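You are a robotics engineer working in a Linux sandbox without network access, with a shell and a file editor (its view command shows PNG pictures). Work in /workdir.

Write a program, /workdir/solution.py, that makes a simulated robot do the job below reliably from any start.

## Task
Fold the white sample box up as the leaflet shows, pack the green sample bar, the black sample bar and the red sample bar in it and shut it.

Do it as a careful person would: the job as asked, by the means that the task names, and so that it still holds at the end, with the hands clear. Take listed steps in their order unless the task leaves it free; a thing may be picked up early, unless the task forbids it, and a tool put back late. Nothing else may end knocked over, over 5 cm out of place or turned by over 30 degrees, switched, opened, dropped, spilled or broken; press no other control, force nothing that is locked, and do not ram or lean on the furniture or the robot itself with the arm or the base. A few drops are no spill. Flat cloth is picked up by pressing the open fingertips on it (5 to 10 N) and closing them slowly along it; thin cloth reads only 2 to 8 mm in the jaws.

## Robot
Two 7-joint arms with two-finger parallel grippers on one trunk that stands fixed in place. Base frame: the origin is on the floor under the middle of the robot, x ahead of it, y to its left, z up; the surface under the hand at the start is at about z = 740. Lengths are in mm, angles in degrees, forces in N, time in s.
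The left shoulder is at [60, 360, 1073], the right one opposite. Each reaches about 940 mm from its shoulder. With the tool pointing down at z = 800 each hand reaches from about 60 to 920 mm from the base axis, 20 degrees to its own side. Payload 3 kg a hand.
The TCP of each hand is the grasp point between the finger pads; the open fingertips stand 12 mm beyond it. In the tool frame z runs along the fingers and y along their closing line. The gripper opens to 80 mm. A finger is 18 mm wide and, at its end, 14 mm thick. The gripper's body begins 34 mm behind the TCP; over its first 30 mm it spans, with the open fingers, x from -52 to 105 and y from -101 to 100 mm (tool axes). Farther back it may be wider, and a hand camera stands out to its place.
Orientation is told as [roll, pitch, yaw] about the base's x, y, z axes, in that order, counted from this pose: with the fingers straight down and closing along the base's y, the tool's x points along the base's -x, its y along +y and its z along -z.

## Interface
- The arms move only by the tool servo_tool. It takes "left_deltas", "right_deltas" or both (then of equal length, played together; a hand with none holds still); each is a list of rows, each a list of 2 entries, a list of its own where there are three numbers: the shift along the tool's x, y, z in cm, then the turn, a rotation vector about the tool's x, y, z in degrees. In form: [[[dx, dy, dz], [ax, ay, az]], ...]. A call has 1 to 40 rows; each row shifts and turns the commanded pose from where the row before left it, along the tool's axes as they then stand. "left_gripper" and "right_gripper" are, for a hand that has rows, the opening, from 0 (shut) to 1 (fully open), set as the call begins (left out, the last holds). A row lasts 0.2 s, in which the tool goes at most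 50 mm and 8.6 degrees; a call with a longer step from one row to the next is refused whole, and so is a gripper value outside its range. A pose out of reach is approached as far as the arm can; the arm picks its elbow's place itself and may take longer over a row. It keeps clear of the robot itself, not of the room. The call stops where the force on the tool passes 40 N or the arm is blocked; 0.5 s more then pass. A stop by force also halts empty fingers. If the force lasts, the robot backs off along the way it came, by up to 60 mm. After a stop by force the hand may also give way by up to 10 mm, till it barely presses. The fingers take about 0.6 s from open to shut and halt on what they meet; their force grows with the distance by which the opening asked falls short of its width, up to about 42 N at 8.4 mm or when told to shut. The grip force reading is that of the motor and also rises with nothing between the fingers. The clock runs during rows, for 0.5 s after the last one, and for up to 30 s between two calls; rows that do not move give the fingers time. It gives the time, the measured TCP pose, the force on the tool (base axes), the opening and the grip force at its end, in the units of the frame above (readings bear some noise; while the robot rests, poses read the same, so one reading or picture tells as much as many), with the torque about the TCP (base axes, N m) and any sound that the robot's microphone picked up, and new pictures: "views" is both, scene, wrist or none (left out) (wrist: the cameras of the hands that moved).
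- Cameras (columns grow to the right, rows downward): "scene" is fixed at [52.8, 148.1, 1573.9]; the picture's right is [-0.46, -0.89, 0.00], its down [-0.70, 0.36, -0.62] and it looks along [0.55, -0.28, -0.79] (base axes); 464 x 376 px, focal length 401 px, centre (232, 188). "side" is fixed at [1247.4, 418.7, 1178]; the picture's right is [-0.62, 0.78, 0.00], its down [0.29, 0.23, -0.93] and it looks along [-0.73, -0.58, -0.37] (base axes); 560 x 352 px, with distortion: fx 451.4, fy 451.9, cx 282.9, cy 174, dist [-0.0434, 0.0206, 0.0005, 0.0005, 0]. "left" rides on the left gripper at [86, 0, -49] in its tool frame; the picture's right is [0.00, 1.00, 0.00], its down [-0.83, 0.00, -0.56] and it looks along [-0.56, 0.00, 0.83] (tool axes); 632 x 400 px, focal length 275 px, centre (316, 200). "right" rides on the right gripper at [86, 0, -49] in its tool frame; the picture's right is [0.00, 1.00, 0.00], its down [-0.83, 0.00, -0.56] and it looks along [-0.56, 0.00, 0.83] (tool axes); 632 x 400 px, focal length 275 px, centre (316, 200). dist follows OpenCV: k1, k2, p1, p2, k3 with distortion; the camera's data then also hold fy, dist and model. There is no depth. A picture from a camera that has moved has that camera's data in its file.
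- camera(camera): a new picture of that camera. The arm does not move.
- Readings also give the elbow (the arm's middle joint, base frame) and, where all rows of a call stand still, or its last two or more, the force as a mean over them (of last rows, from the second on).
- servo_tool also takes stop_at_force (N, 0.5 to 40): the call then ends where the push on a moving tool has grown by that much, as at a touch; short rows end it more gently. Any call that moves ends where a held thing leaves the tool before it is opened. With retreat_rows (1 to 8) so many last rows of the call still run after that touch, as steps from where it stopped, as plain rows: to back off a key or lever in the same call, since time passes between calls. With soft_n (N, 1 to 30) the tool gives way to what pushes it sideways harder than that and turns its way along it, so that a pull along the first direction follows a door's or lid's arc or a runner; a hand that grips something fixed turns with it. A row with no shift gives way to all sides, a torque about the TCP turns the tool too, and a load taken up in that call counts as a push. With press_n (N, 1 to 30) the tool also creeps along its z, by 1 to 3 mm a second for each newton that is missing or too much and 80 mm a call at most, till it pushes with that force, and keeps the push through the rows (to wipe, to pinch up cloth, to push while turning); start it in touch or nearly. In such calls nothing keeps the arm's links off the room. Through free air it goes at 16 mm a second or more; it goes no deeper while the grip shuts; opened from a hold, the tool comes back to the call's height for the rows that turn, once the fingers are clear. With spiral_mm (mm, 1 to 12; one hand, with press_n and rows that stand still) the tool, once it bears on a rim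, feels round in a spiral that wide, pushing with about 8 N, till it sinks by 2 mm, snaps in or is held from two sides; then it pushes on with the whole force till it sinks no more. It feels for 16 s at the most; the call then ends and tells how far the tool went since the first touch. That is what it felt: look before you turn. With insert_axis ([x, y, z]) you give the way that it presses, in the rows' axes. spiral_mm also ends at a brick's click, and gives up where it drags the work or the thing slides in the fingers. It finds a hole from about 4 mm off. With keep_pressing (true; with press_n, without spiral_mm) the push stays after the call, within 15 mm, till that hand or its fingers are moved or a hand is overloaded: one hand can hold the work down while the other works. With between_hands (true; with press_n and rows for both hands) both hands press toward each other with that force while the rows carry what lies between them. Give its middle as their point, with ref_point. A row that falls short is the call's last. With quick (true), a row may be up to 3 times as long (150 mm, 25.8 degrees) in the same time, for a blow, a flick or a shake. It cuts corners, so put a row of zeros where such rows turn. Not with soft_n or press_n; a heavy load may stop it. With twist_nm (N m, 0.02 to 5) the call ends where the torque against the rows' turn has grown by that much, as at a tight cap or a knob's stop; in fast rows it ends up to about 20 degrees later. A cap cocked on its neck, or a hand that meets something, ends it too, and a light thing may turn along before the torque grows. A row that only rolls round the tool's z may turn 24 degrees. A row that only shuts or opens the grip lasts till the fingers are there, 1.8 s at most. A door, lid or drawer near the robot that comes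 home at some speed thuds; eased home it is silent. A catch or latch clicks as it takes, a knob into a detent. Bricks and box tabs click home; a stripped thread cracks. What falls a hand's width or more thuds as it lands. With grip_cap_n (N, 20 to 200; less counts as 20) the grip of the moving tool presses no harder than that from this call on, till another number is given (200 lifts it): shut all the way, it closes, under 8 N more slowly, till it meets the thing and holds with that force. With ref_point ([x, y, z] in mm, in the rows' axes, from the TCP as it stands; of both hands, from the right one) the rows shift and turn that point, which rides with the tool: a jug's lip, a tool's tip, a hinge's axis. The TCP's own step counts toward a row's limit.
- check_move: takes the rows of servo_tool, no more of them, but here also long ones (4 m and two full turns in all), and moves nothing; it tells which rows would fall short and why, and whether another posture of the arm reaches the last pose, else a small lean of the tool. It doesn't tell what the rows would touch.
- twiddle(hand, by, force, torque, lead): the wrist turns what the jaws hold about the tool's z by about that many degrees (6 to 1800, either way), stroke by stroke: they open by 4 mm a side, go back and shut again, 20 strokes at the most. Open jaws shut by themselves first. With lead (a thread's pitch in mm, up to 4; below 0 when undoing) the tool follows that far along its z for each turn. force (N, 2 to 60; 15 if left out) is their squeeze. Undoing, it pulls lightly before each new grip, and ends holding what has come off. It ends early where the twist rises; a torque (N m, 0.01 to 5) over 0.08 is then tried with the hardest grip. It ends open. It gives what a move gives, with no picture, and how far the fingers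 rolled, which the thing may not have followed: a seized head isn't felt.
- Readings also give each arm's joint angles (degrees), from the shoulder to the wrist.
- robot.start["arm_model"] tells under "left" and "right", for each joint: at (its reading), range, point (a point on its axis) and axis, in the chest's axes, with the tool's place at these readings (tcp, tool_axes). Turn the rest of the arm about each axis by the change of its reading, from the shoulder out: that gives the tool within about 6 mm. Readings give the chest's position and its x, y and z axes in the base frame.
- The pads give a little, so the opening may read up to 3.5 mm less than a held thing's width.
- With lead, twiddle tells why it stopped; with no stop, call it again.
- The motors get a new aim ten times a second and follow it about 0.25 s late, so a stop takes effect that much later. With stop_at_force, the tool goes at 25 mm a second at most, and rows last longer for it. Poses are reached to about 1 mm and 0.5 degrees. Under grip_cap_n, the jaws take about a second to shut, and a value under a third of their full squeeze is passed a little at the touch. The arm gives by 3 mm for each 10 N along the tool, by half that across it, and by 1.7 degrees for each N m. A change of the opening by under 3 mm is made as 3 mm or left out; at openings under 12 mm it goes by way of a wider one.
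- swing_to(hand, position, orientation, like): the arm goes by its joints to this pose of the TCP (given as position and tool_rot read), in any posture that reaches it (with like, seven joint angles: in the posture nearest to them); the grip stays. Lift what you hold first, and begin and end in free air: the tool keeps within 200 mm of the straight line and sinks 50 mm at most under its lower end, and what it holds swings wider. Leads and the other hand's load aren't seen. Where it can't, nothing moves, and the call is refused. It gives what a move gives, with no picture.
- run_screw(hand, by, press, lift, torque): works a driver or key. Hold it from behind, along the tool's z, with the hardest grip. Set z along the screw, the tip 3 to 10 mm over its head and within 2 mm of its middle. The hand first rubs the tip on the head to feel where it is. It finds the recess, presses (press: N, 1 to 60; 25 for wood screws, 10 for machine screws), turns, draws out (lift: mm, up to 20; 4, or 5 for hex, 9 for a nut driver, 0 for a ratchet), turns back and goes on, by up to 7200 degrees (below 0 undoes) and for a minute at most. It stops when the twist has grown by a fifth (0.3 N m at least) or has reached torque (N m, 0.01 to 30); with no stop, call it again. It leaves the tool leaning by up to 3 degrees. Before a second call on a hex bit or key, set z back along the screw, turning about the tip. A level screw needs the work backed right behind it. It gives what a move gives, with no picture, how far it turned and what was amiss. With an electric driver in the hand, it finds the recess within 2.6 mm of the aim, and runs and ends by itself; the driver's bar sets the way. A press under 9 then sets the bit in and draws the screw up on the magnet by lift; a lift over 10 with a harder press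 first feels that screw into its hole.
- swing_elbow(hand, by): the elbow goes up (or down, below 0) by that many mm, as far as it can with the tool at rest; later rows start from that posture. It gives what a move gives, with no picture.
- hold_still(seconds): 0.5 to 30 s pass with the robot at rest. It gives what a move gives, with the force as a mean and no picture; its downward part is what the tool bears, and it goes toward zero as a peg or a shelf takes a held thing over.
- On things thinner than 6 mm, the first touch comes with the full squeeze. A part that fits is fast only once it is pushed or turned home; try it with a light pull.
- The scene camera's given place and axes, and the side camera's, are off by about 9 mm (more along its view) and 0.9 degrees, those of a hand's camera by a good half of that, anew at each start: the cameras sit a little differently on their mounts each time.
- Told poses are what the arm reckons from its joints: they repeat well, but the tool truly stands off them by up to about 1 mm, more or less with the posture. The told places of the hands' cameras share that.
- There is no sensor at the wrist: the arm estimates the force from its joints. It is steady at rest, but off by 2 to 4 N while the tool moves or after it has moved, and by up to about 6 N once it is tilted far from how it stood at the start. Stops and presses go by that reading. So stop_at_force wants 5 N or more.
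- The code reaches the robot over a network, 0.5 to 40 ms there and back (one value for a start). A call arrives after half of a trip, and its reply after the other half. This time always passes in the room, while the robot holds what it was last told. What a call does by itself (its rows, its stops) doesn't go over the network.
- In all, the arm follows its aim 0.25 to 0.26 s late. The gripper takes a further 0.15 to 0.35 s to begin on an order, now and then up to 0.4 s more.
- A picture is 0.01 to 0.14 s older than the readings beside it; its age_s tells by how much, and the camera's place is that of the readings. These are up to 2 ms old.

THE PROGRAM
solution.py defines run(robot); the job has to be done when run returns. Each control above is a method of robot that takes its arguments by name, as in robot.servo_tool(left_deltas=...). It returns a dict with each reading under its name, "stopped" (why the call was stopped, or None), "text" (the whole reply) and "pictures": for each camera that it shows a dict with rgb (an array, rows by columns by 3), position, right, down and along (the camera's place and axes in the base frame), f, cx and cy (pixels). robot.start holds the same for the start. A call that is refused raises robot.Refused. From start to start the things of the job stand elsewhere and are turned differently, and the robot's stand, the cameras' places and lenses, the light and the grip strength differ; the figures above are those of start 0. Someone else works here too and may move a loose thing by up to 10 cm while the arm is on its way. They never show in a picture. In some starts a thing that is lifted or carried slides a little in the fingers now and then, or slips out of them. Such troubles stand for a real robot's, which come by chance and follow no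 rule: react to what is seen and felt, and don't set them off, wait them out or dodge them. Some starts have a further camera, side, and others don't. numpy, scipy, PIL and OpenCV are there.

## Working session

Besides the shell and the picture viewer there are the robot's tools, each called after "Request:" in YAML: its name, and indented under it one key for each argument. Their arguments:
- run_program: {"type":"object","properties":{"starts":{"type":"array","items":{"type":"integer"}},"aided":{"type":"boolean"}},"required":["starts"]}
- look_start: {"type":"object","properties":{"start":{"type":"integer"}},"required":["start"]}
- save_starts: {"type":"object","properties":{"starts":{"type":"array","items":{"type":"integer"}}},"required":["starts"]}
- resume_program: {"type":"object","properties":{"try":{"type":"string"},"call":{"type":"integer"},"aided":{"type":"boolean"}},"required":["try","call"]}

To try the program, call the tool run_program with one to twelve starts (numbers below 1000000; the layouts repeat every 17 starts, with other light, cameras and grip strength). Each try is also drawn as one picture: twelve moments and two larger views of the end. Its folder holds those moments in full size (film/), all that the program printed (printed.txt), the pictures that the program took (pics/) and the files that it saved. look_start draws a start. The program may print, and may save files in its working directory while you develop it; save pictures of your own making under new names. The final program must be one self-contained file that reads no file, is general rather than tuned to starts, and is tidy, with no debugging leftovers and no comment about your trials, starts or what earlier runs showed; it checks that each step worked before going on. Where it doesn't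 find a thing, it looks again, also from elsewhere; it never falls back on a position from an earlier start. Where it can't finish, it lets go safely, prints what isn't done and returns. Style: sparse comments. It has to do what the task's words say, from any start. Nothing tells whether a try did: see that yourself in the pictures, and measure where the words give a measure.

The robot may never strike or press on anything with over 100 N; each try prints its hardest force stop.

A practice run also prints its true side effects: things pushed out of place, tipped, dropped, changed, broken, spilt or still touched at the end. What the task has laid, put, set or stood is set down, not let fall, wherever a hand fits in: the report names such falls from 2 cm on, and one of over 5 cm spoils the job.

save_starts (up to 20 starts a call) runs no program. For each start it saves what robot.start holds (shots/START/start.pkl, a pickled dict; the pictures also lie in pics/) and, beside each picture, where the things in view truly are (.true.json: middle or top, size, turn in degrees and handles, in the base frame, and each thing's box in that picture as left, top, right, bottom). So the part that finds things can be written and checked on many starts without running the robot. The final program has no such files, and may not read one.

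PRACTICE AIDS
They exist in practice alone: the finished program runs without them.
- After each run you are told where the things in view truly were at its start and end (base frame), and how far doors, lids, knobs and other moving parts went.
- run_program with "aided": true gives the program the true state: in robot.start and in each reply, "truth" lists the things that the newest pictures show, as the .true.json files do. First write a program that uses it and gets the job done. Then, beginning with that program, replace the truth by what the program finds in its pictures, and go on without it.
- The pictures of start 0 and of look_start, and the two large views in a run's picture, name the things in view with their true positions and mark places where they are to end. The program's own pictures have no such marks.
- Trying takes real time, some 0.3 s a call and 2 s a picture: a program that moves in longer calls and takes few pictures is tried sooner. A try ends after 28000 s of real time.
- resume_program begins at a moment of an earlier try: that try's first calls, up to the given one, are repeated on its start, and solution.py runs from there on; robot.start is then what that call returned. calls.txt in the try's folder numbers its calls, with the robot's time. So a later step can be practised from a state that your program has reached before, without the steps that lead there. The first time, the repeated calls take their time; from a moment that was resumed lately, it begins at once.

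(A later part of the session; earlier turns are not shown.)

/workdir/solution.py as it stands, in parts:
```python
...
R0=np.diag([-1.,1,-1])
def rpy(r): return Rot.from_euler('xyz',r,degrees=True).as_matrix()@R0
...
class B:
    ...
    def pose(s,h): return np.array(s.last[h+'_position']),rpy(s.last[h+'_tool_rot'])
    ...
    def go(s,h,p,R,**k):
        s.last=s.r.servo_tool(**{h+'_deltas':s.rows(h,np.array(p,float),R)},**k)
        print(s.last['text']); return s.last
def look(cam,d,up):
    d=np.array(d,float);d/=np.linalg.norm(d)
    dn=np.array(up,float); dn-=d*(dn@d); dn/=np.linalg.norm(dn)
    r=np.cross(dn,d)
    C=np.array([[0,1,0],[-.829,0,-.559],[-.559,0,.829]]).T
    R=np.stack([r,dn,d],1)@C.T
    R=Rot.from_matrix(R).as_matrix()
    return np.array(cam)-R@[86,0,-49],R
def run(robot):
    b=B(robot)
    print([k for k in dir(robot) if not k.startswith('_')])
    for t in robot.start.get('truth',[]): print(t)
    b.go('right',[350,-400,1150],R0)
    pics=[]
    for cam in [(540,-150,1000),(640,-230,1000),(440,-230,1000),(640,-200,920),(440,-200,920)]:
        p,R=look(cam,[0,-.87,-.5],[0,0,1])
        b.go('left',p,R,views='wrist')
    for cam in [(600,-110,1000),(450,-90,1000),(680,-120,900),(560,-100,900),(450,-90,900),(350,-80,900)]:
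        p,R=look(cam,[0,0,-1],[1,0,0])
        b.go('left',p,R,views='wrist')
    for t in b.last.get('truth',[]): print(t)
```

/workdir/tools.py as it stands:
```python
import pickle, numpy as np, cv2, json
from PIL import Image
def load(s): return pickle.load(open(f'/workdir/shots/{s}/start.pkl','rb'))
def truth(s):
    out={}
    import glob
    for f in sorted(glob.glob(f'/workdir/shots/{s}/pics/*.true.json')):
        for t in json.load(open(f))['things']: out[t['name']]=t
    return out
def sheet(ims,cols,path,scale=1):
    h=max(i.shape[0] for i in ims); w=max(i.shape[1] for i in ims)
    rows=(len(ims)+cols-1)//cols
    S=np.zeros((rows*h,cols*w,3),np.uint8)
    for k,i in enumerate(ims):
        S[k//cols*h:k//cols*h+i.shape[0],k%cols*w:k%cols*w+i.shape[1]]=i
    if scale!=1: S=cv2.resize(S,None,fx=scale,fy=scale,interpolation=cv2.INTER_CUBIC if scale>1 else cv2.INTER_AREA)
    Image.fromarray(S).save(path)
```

View /workdir/v/a.png

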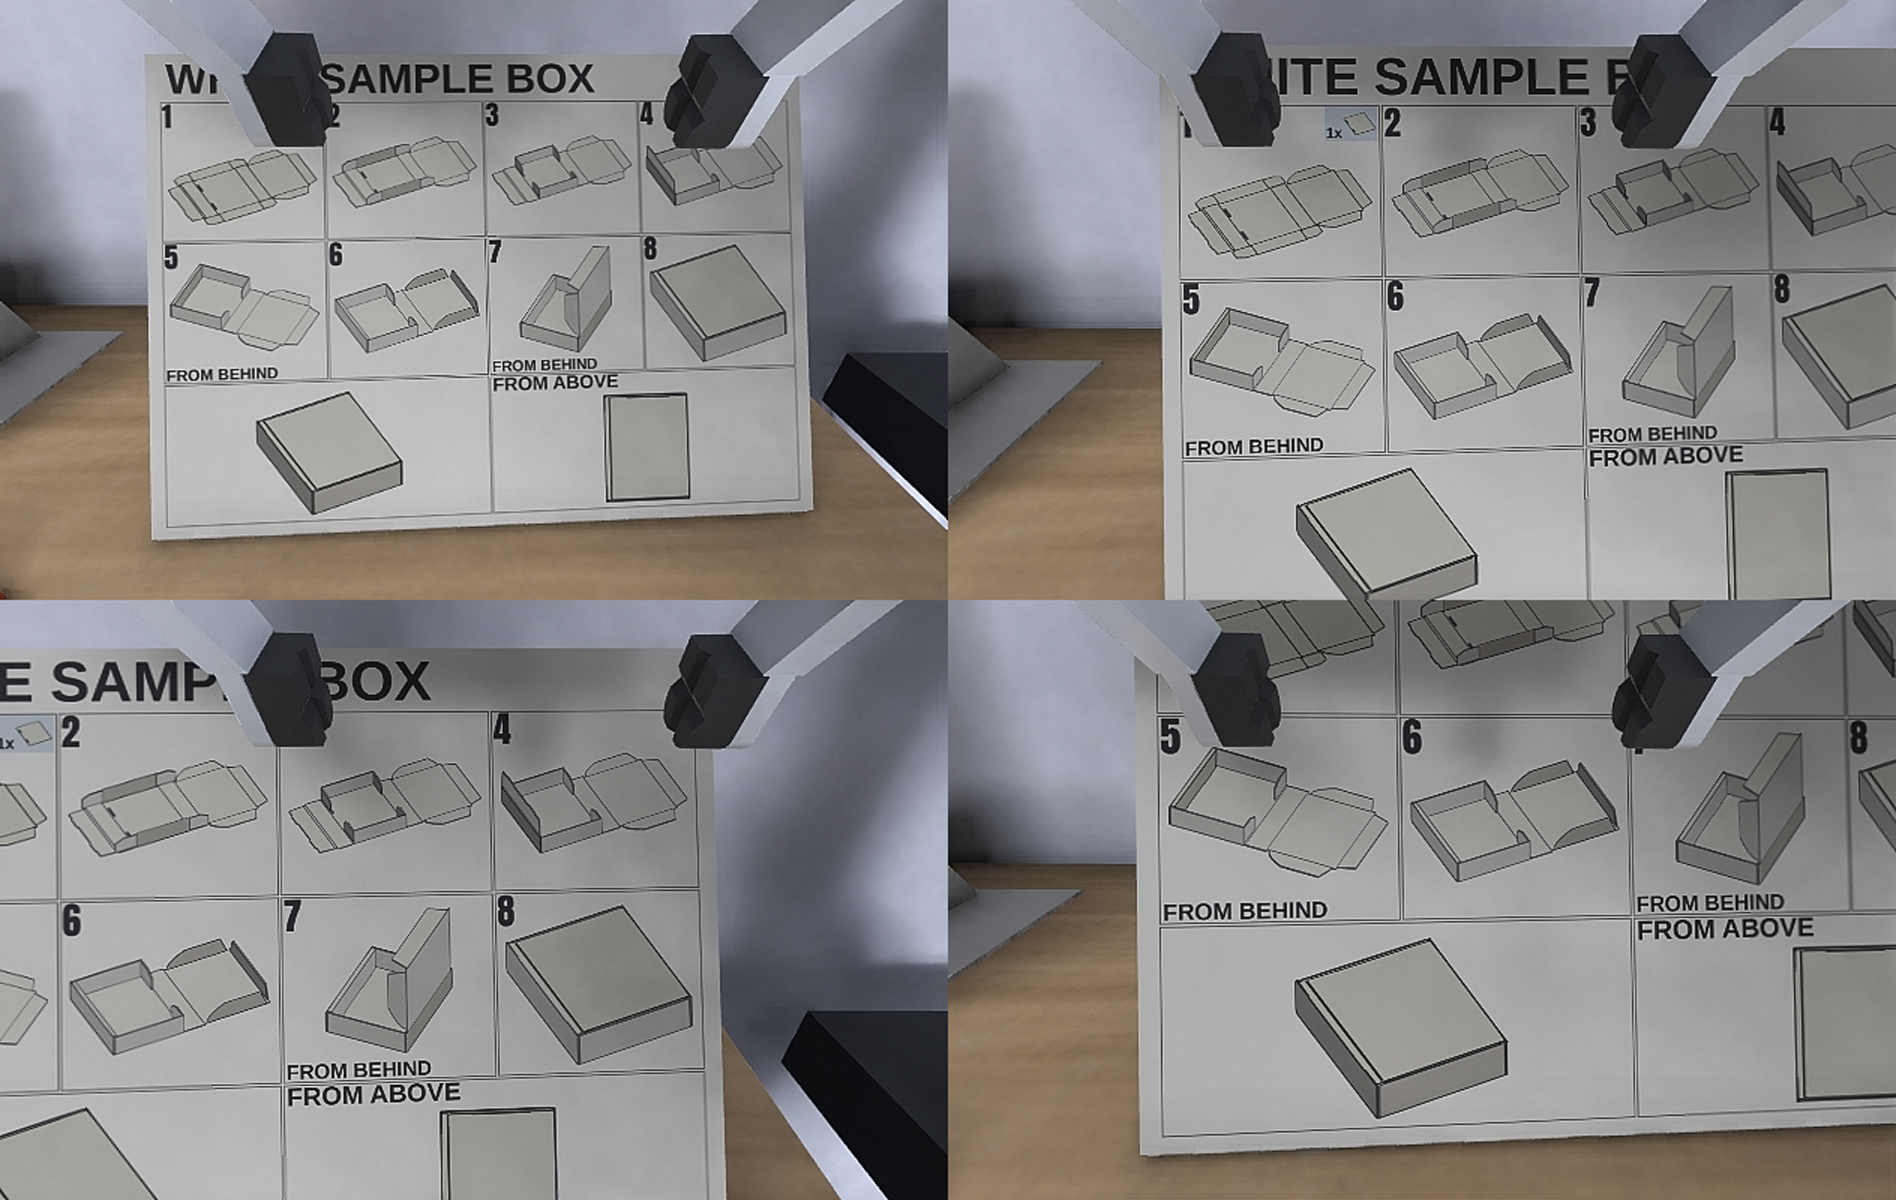

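View /workdir/v/b.png

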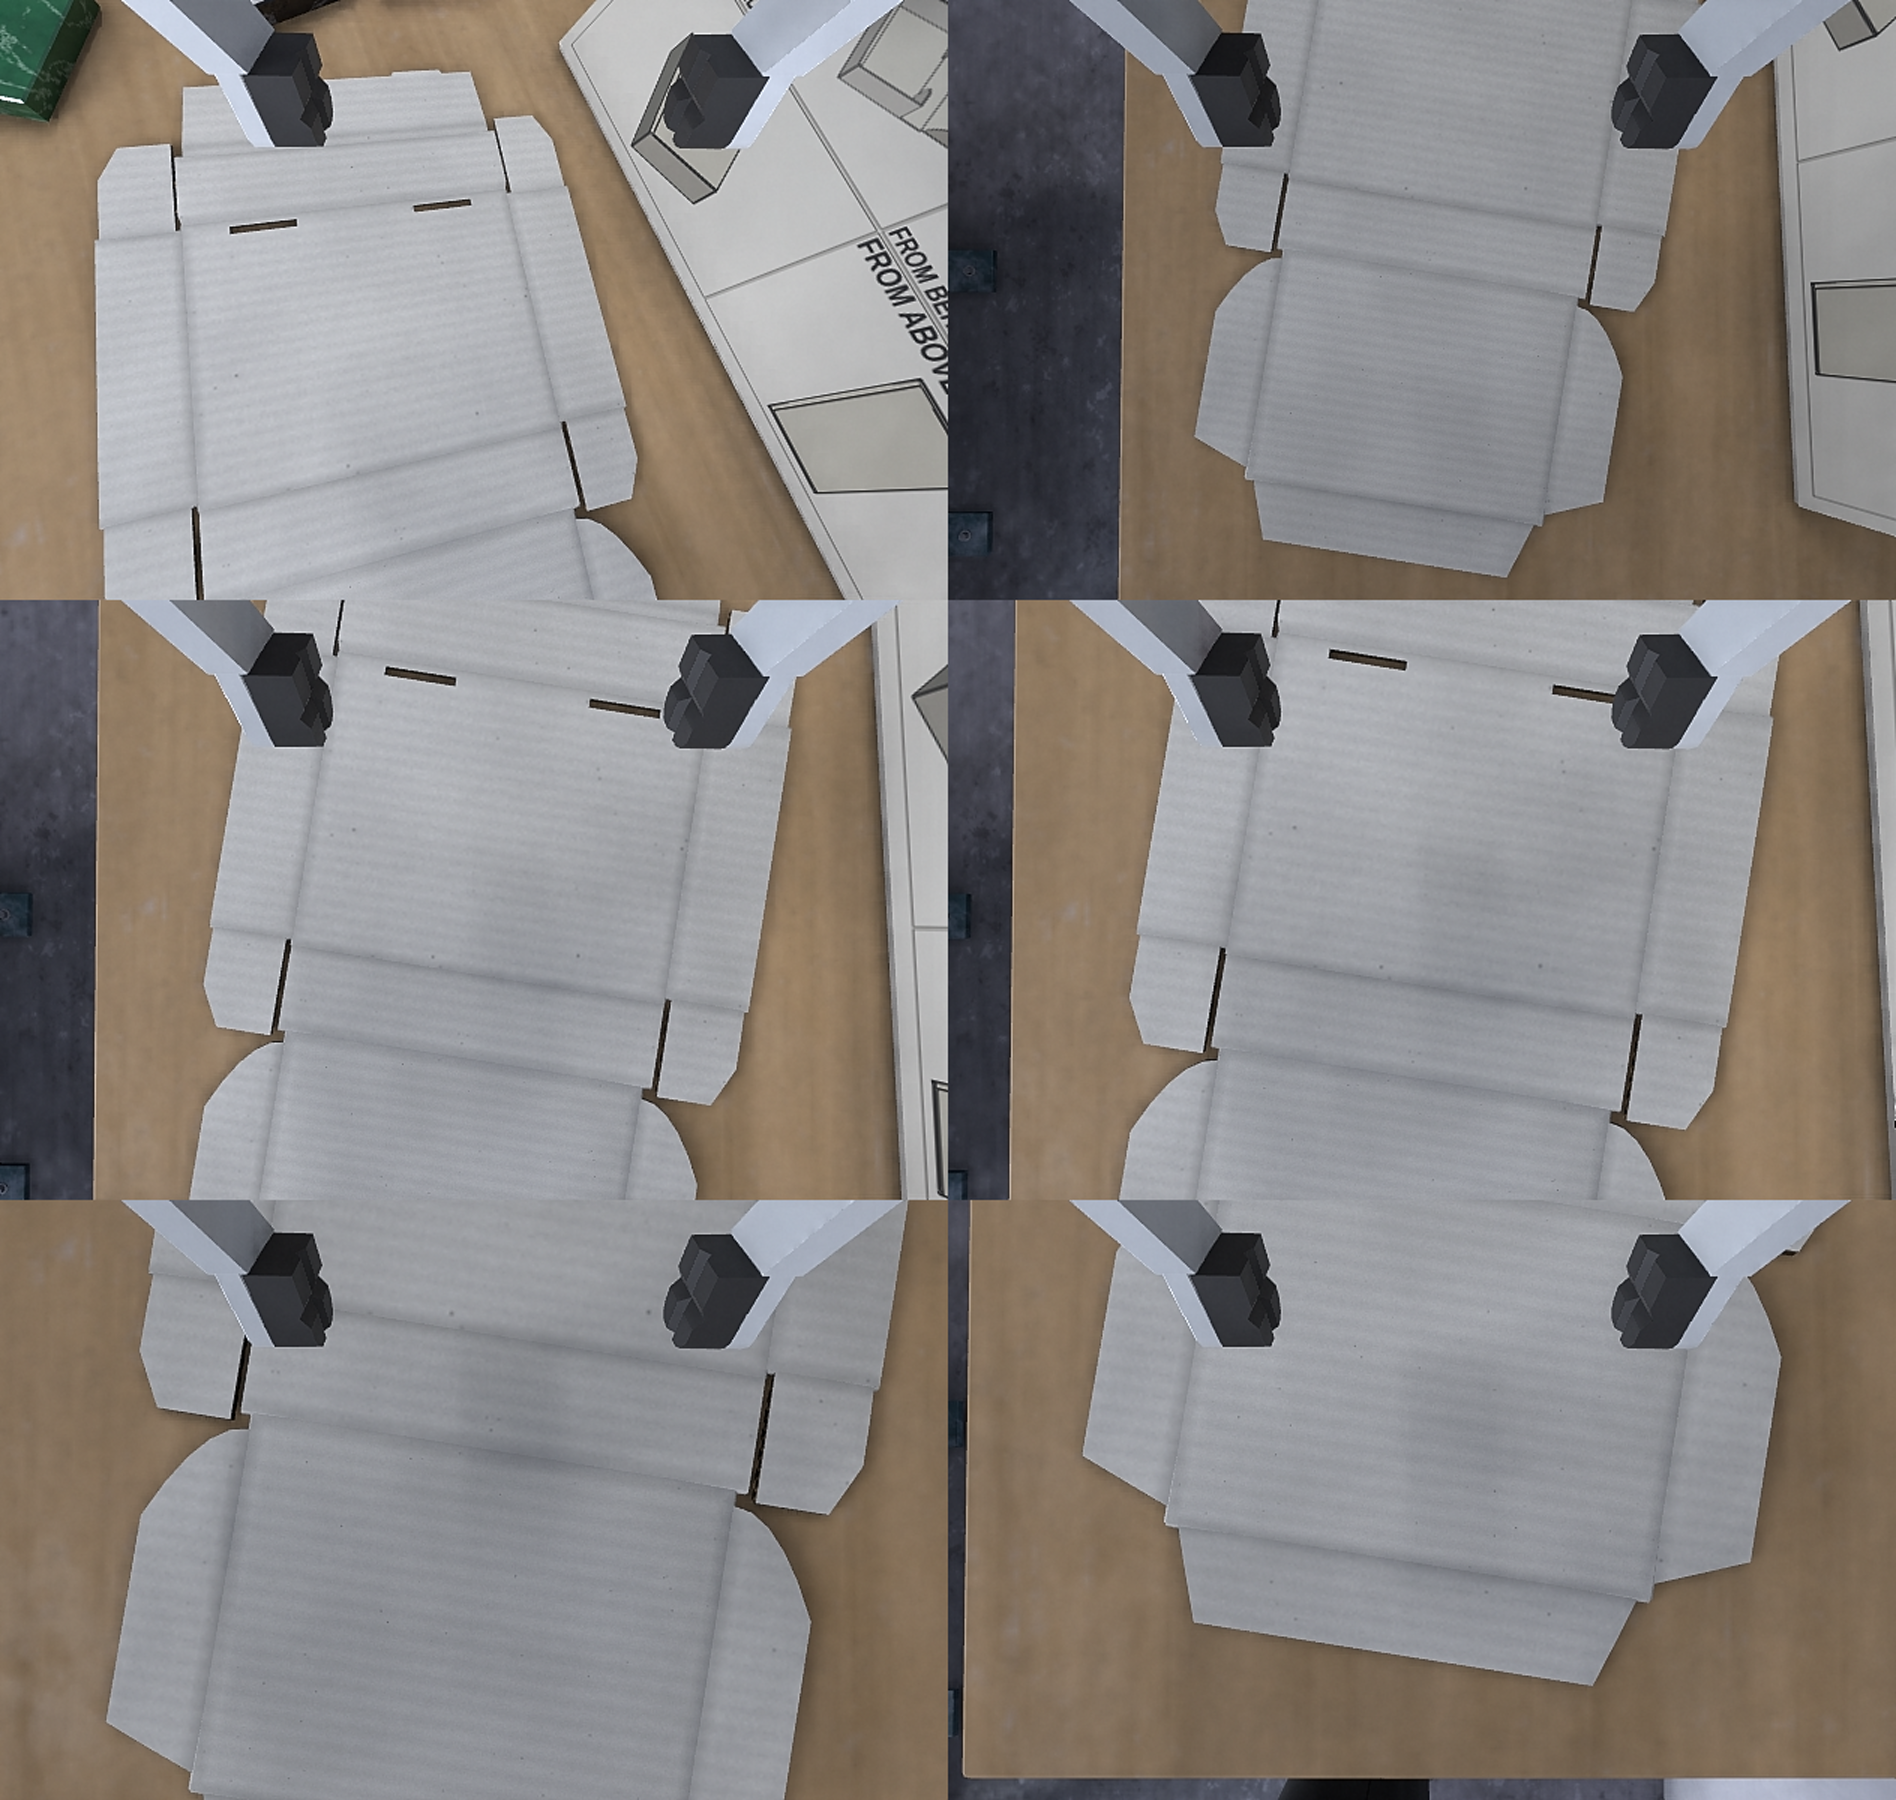

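```bash
cd /workdir; cat >> tools.py <<'E'
def pic(path):
    c=json.load(open(path[:-4]+'.json')); c={k:(np.array(v) if isinstance(v,list) else v) for k,v in c.items()}
    c['rgb']=np.array(Image.open(path).convert('RGB')); return c
def proj(c,P):
    d=np.asarray(P,float)-c['position']; z=d@c['along']; x=d@c['right']/z; y=d@c['down']/z
    if 'dist' in c:
        k1,k2,p1,p2,k3=c['dist']; r=x*x+y*y; g=1+k1*r+k2*r*r+k3*r**3
        x,y=x*g+2*p1*x*y+p2*(r+2*x*x),y*g+p1*(r+2*y*y)+2*p2*x*y
    return np.stack([c['cx']+c['f']*x,c['cy']+c.get('fy',c['f'])*y],-1),z
def ortho(c,o,yaw,ur,vr,res,z):
    # image: up = +u, left = +v
    u=np.arange(ur[1],ur[0],-res); v=np.arange(vr[1],vr[0],-res)
    U,V=np.meshgrid(u,v,indexing='ij'); a=np.radians(yaw)
    P=np.stack([o[0]+U*np.cos(a)-V*np.sin(a),o[1]+U*np.sin(a)+V*np.cos(a),U*0+z],-1)
    q,d=proj(c,P); q=(q-.5).astype(np.float32); q[d<0]=-10
    return cv2.remap(c['rgb'],q[...,0],q[...,1],cv2.INTER_CUBIC)
E
python3 -c "
from tools import *
import glob
f=sorted(glob.glob('runs/002_start0/pics/*left.png'))
ims=[]
for k in (-6,-3,-5):
    c=pic(f[k])
    im=ortho(c,(585,-111),-9,(-320,190),(-160,160),0.5,743).copy()
    for u in range(-300,190,50):
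        cv2.line(im,(0,(190-u)*2),(639,(190-u)*2),(255,0,0),1); cv2.putText(im,str(u),(0,(190-u)*2),0,.5,(255,255,0))
    for v in range(-150,160,50):
        cv2.line(im,((160-v)*2,0),((160-v)*2,1020),(255,0,0),1); cv2.putText(im,str(v),((160-v)*2,12),0,.5,(255,255,0))
    ims.append(im)
sheet(ims,3,'v/a.png')
c=pic(f[4])['rgb'][::-1,::-1]; c2=pic(f[3])['rgb'][::-1,::-1]; c3=pic(f[5])['rgb'][::-1,::-1]
sheet([c[80:210,140:632],c2[85:195,30:480],c3[70:200,0:492]],1,'v/b.png',3.5)
"
```

```text
(no output)
```

View /workdir/v/a.png

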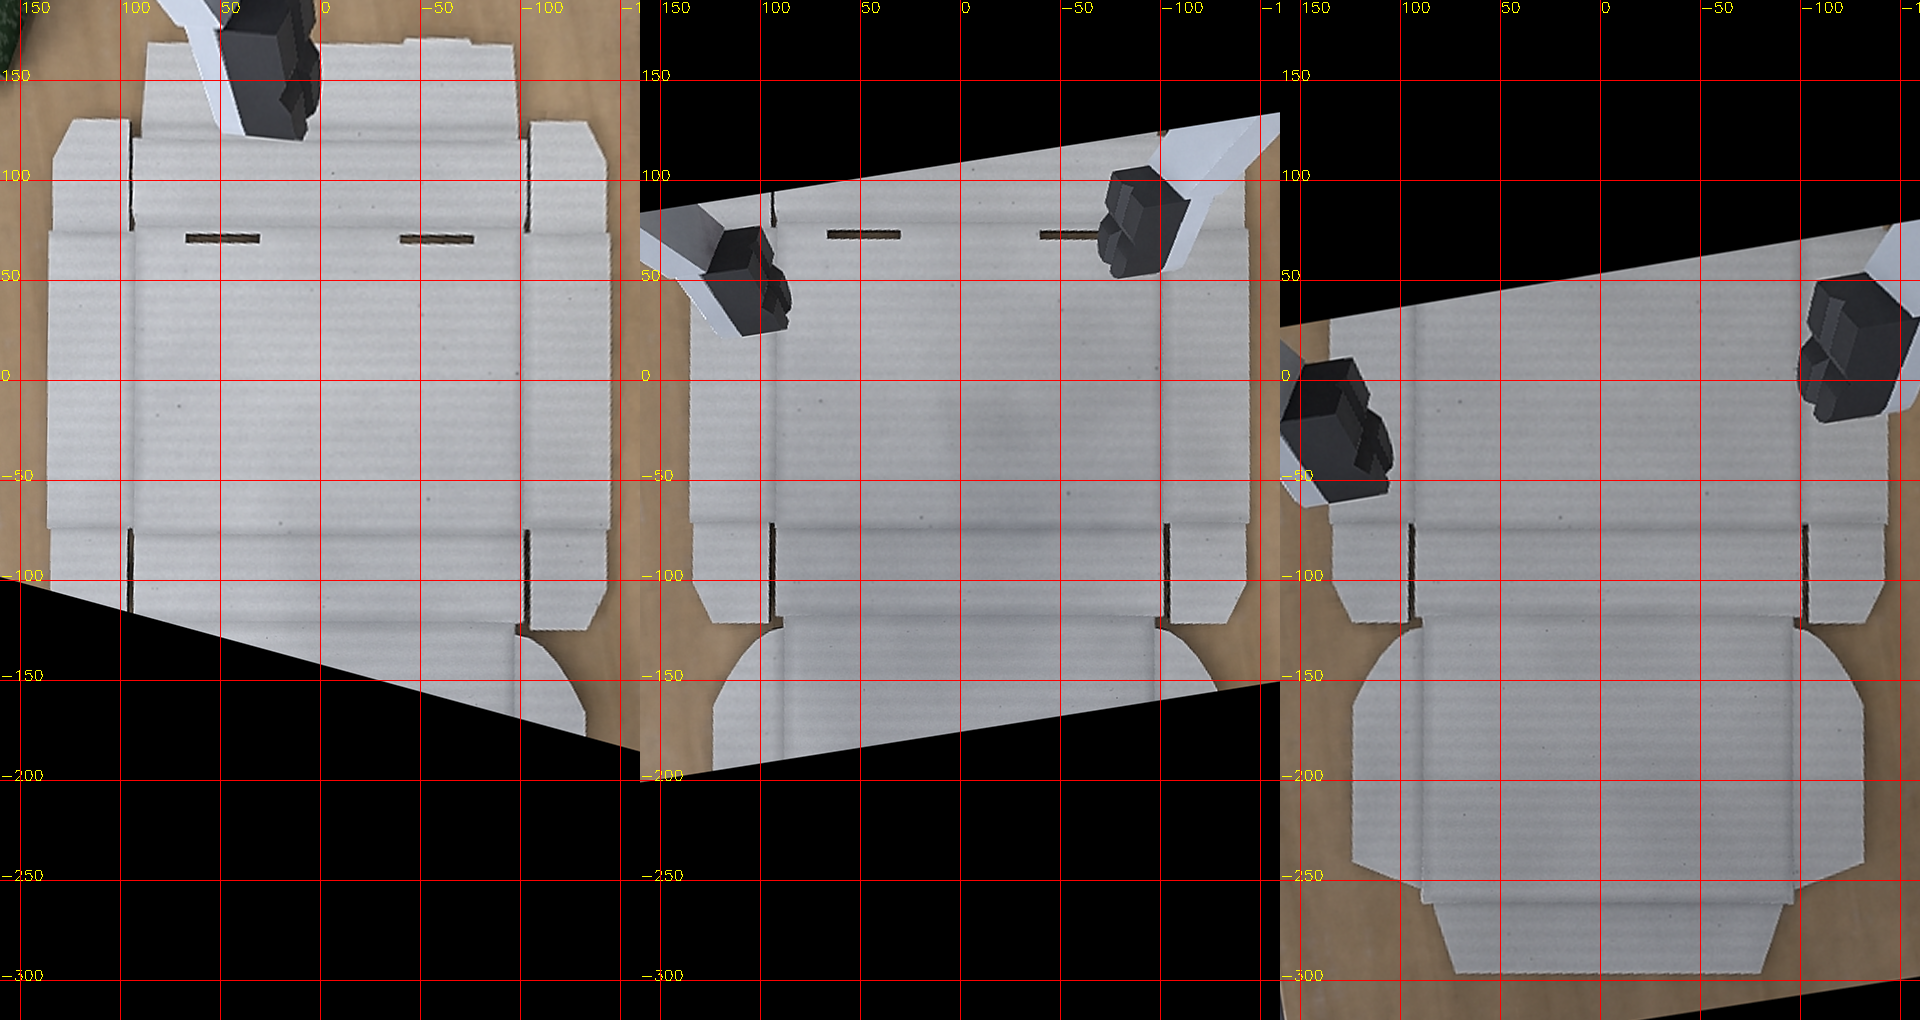

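View /workdir/v/b.png

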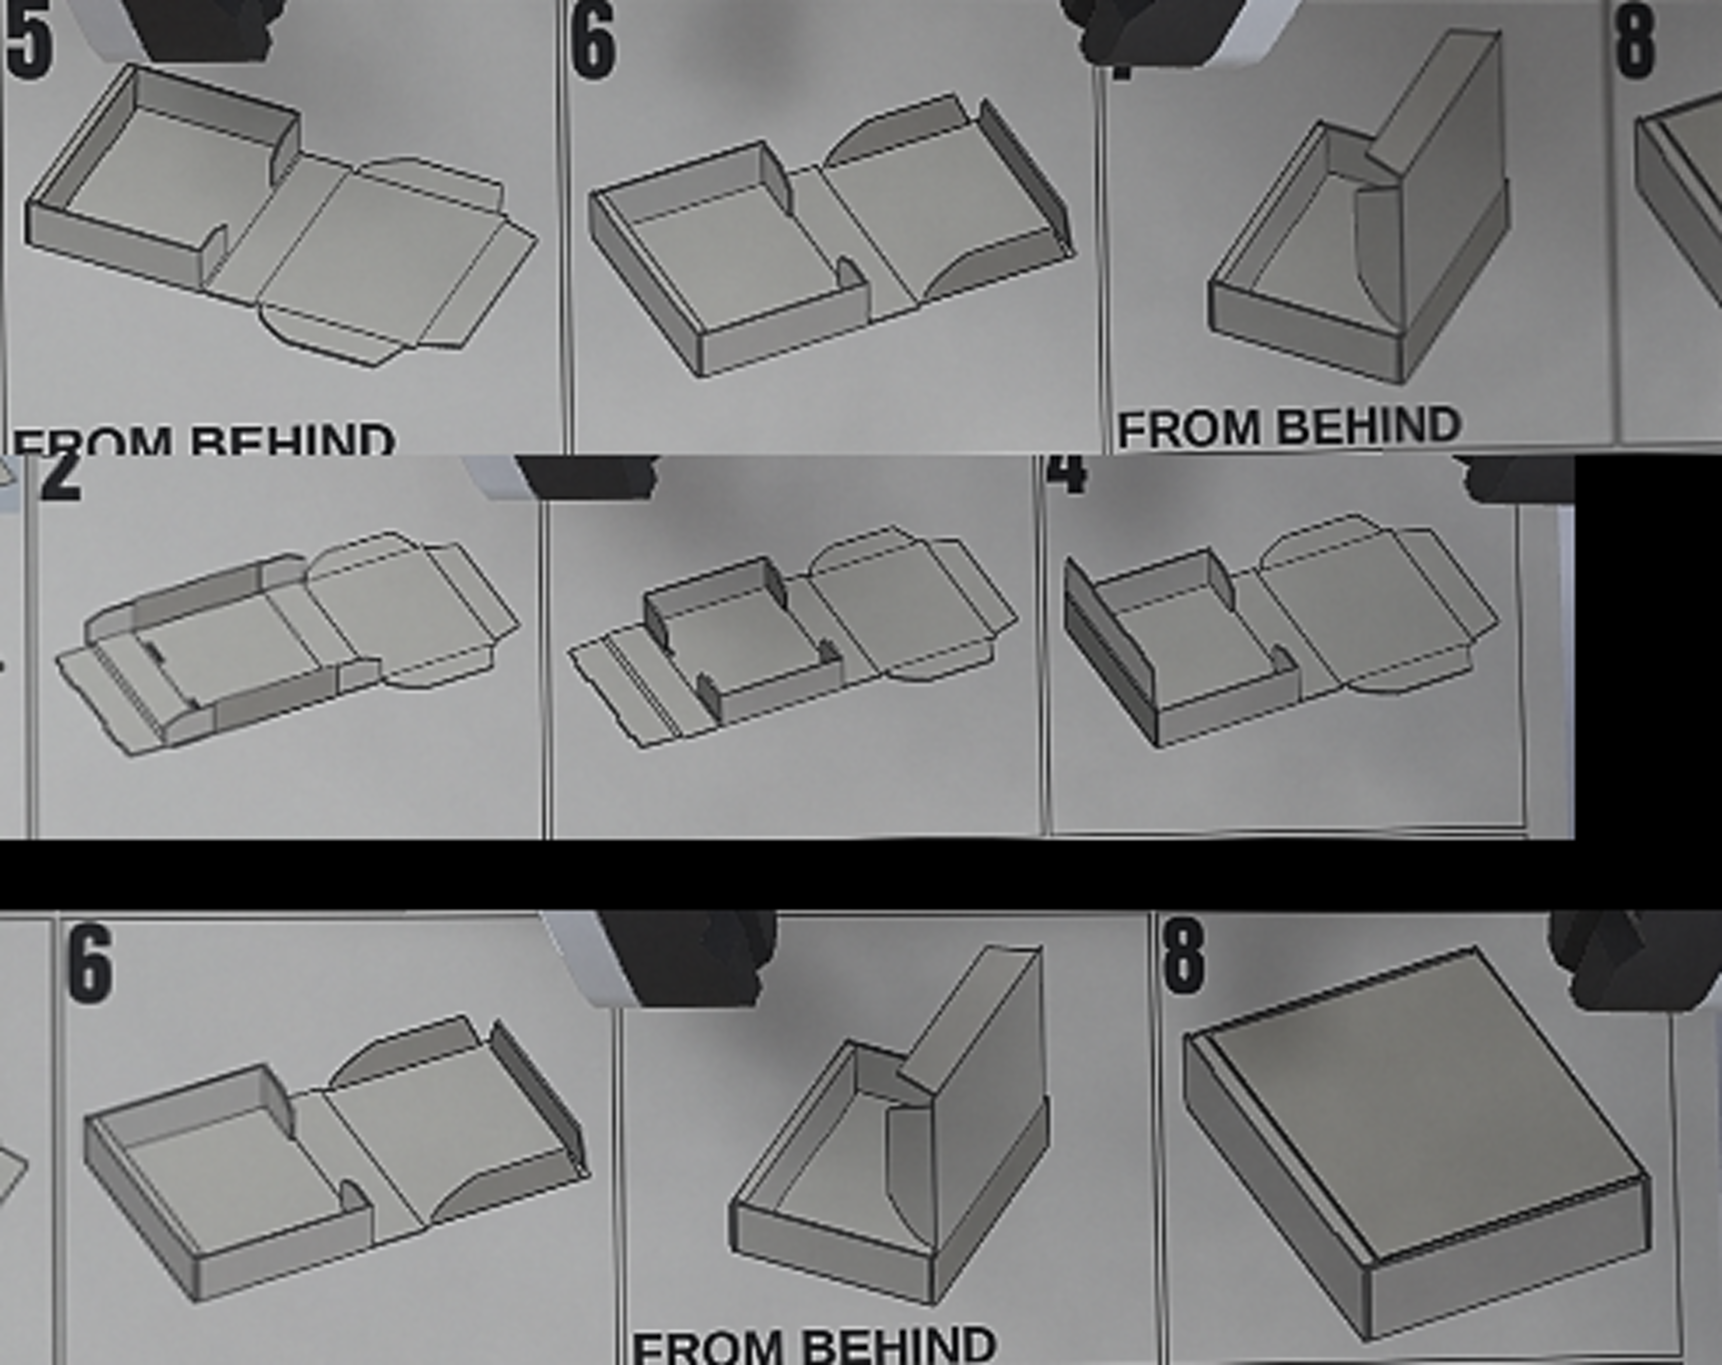

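```bash
cd /workdir; python3 - <<'E'
s=open('solution.py').read()
s=s[:s.index('def run')].replace("print(s.last['text']); ","")
s+='''
def run(robot):
    b=B(robot)
    b.go('left',[500,300,1000],R0)
    b.go('right',[450,-100,950],R0)
    def cam(c,d):
        p,R=look(c,d,[0,0,1])
        b.go('left',(p+b.pose('left')[0])/2,rpy([0,-25,-45]) if 0 else b.pose('left')[1])
        b.go('left',p,R,views='wrist'); print(b.last['left_position'],b.last['right_position'],b.last['right_tool_rot'],b.last['stopped'])
    cam((450,150,960),[0,-1,0.0])
    b.go('right',[450,-100,950],rpy([0,0,90]));robot.camera(camera='left');print(b.last['right_position'],b.last['right_tool_rot'])
    b.go('right',[450,-100,950],rpy([0,0,90]),right_gripper=0)
    b.go('right',[450,-100,950],rpy([0,0,90]));robot.camera(camera='left');print(b.last['right_position'],b.last['right_tool_rot'])
    cam((450,40,930),[0,-1,-0.3])
    b.go('right',[450,-100,950],rpy([0,0,90]),right_gripper=.4)
    b.go('right',[450,-100,950],rpy([0,0,90]));robot.camera(camera='left');print(b.last['right_position'],b.last['right_tool_rot'])
    print(b.last['text'])
'''
open('solution.py','w').write(s)
E
```

```text
(no output)
```

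Request:
run_program:
  starts: [0]

```text
start 0: the program ran to its end; ended at 19 s after 14 calls; force stops 0; side effects: none; picture: runs/003_start0/film.png
truly, at the start (base frame, mm): white sample box middle [585.0, -111.0, 741.0], turned 81.0 degrees; green sample bar middle [807.0, 24.0, 749.0], turned -118.0 degrees; white sample box inside top [584.0, -111.0, 743.0], turned 81.0 degrees; black sample bar middle [825.0, -121.0, 749.0], turned -166.0 degrees; red sample bar middle [829.0, -229.0, 749.0], turned -4.0 degrees; sample box leaflet middle [538.0, -405.0, 873.0], turned -177.0 degrees; white sample box left back ear middle [470.0, -212.0, 741.0], turned to 0.0 degrees (shut 90.0, open 0.0); white sample box left side middle [567.0, -228.0, 741.0], turned to 0.0 degrees (shut 90.0, open 0.0); white sample box left lid wing middle [377.0, -187.0, 741.0], turned to 0.0 degrees (shut 90.0, open 0.0); white sample box right side middle [604.0, 6.0, 741.0], turned to 0.0 degrees (shut 90.0, open 0.0); white sample box right back ear middle [507.0, 21.0, 741.0], turned to 0.0 degrees (shut 90.0, open 0.0); white sample box right front ear middle [703.0, -10.0, 741.0], turned to -0.0 degrees (shut 90.0, open 0.0); white sample box left front ear middle [666.0, -243.0, 741.0], turned to -0.0 degrees (shut 90.0, open 0.0); white sample box back wall middle [488.0, -95.0, 741.0], turned to -0.0 degrees (shut 90.0, open 0.0); white sample box lid middle [396.0, -81.0, 741.0], turned to 0.0 degrees (shut 90.0, open 0.0); white sample box right lid wing middle [411.0, 26.0, 741.0], turned to 0.0 degrees (shut 90.0, open 0.0)
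truly, at the end (base frame, mm): white sample box middle [585.0, -111.0, 741.0], turned 81.0 degrees; green sample bar middle [807.0, 24.0, 749.0], turned -118.0 degrees; white sample box inside top [584.0, -111.0, 743.0], turned 81.0 degrees; black sample bar middle [825.0, -121.0, 749.0], turned -166.0 degrees; red sample bar middle [829.0, -229.0, 749.0], turned -4.0 degrees; white sample box back wall middle [488.0, -95.0, 741.0], turned to -0.0 degrees (shut 90.0, open 0.0); white sample box lid middle [396.0, -81.0, 741.0], turned to 0.0 degrees (shut 90.0, open 0.0); white sample box right lid wing middle [411.0, 26.0, 741.0], turned to 0.0 degrees (shut 90.0, open 0.0); white sample box right back ear middle [507.0, 21.0, 741.0], turned to 0.0 degrees (shut 90.0, open 0.0); white sample box left back ear middle [470.0, -212.0, 741.0], turned to 0.0 degrees (shut 90.0, open 0.0); white sample box left lid wing middle [377.0, -187.0, 741.0], turned to 0.0 degrees (shut 90.0, open 0.0); white sample box lid flap middle [309.0, -67.0, 741.0], turned to 0.0 degrees (shut 90.0, open 0.0); white sample box right side middle [604.0, 6.0, 741.0], turned to 0.0 degrees (shut 90.0, open 0.0); white sample box left side middle [567.0, -228.0, 741.0], turned to 0.0 degrees (shut 90.0, open 0.0); white sample box front wall middle [682.0, -126.0, 741.0], turned to -0.0 degrees (shut 90.0, open 0.0); white sample box right front ear middle [703.0, -10.0, 741.0], turned to -0.0 degrees (shut 90.0, open 0.0)
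truly, parts that move: white sample box left back ear turns from 90 (shut) to 0 (open) degrees: 0 at the start, 0 to 0 on the way, 0 at the end; white sample box left side turns from 90 (shut) to 0 (open) degrees: 0 at the start, 0 to 0 on the way, 0 at the end; white sample box left lid wing turns from 90 (shut) to 0 (open) degrees: 0 at the start, 0 to 0 on the way, 0 at the end; white sample box right side turns from 90 (shut) to 0 (open) degrees: 0 at the start, 0 to 0 on the way, 0 at the end; white sample box right back ear turns from 90 (shut) to 0 (open) degrees: 0 at the start, 0 to 0 on the way, 0 at the end; white sample box right front ear turns from 90 (shut) to 0 (open) degrees: -0 at the start, -0 to -0 on the way, -0 at the end; white sample box left front ear turns from 90 (shut) to 0 (open) degrees: -0 at the start, -0 to -0 on the way, -0 at the end; white sample box back wall turns from 90 (shut) to 0 (open) degrees: -0 at the start, -0 to -0 on the way, -0 at the end
[449.7, 61.8, 1005.1] [449.9, -100.7, 950.1] [0.0, 0.0, 0.1] None
[449.8, -99.6, 950.2] [0.2, 0.1, 89.8]
[450.0, -99.5, 949.1] [0.2, 0.1, 90.3]
[452.1, -45.6, 952.2] [450.9, -104.4, 946.8] [0.5, -1.0, 90.0] None
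[450.9, -101.2, 949.1] [0.0, -0.2, 90.0]
time: 18.9
left_position: [452.1, -42.6, 953.7]
left_tool_rot: [1.0, -43.8, -90.4]
left_ft_force: [-5.1, 24.1, 8.0]
left_moment: [-1.54, -0.26, -0.18]
left_grip_width: 80.0
left_grip_force: 0.0
left_joint angles: [60.8, 7.2, -18.4, 134.2, 82.4, 32.4, -117.8]
left_elbow: [140.0, 270.1, 1377.0]
right_position: [450.9, -101.2, 949.1]
right_tool_rot: [0.0, -0.2, 90.0]
right_ft_force: [3.3, -23.5, -9.0]
right_moment: [1.28, 0.09, -0.24]
right_grip_width: 31.9
right_grip_force: 0.1
right_joint angles: [15.3, -3.0, 18.2, 142.0, 1.7, 40.6, -57.7]
right_elbow: [113.0, -319.1, 1393.1]
right joints allow a turn about the tool's z of: [170.0, -150.0]
chest position: [0.1, 0.1, 1073.0]
chest axes: [[1.0, 0.0, 0.0], [0.0, 1.0, 0.0], [0.0, 0.0, 1.0]]
```

```bash
cd /workdir; python3 -c "
from tools import *
import glob
f=sorted(glob.glob('runs/003_start0/pics/*left.png'))[1:]
print(f)
ims=[]
for k in (0,1,2,4):
    c=pic(f[k]); res=.3
    X,Z=np.meshgrid(np.arange(130,-130,-res),np.arange(170,-30,-res))
    P=np.stack([450+X,X*0-100,950+Z],-1); q,d=proj(c,P); q=(q-.5).astype(np.float32)
    im=cv2.remap(c['rgb'],q[...,0],q[...,1],cv2.INTER_CUBIC)
    for x in range(-120,130,20): cv2.line(im,(int((130-x)/res),0),(int((130-x)/res),700),(255,0,0),1); cv2.putText(im,str(x),(int((130-x)/res),12),0,.4,(255,255,0))
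    for z in range(-20,170,20): cv2.line(im,(0,int((170-z)/res)),(900,int((170-z)/res)),(255,0,0),1); cv2.putText(im,str(z),(0,int((170-z)/res)),0,.4,(255,255,0))
    ims.append(im)
sheet(ims,2,'v/a.png')
"
```

```text
['runs/003_start0/pics/005_left.png', 'runs/003_start0/pics/008_left.png', 'runs/003_start0/pics/011_left.png', 'runs/003_start0/pics/013_left.png', 'runs/003_start0/pics/017_left.png']
```

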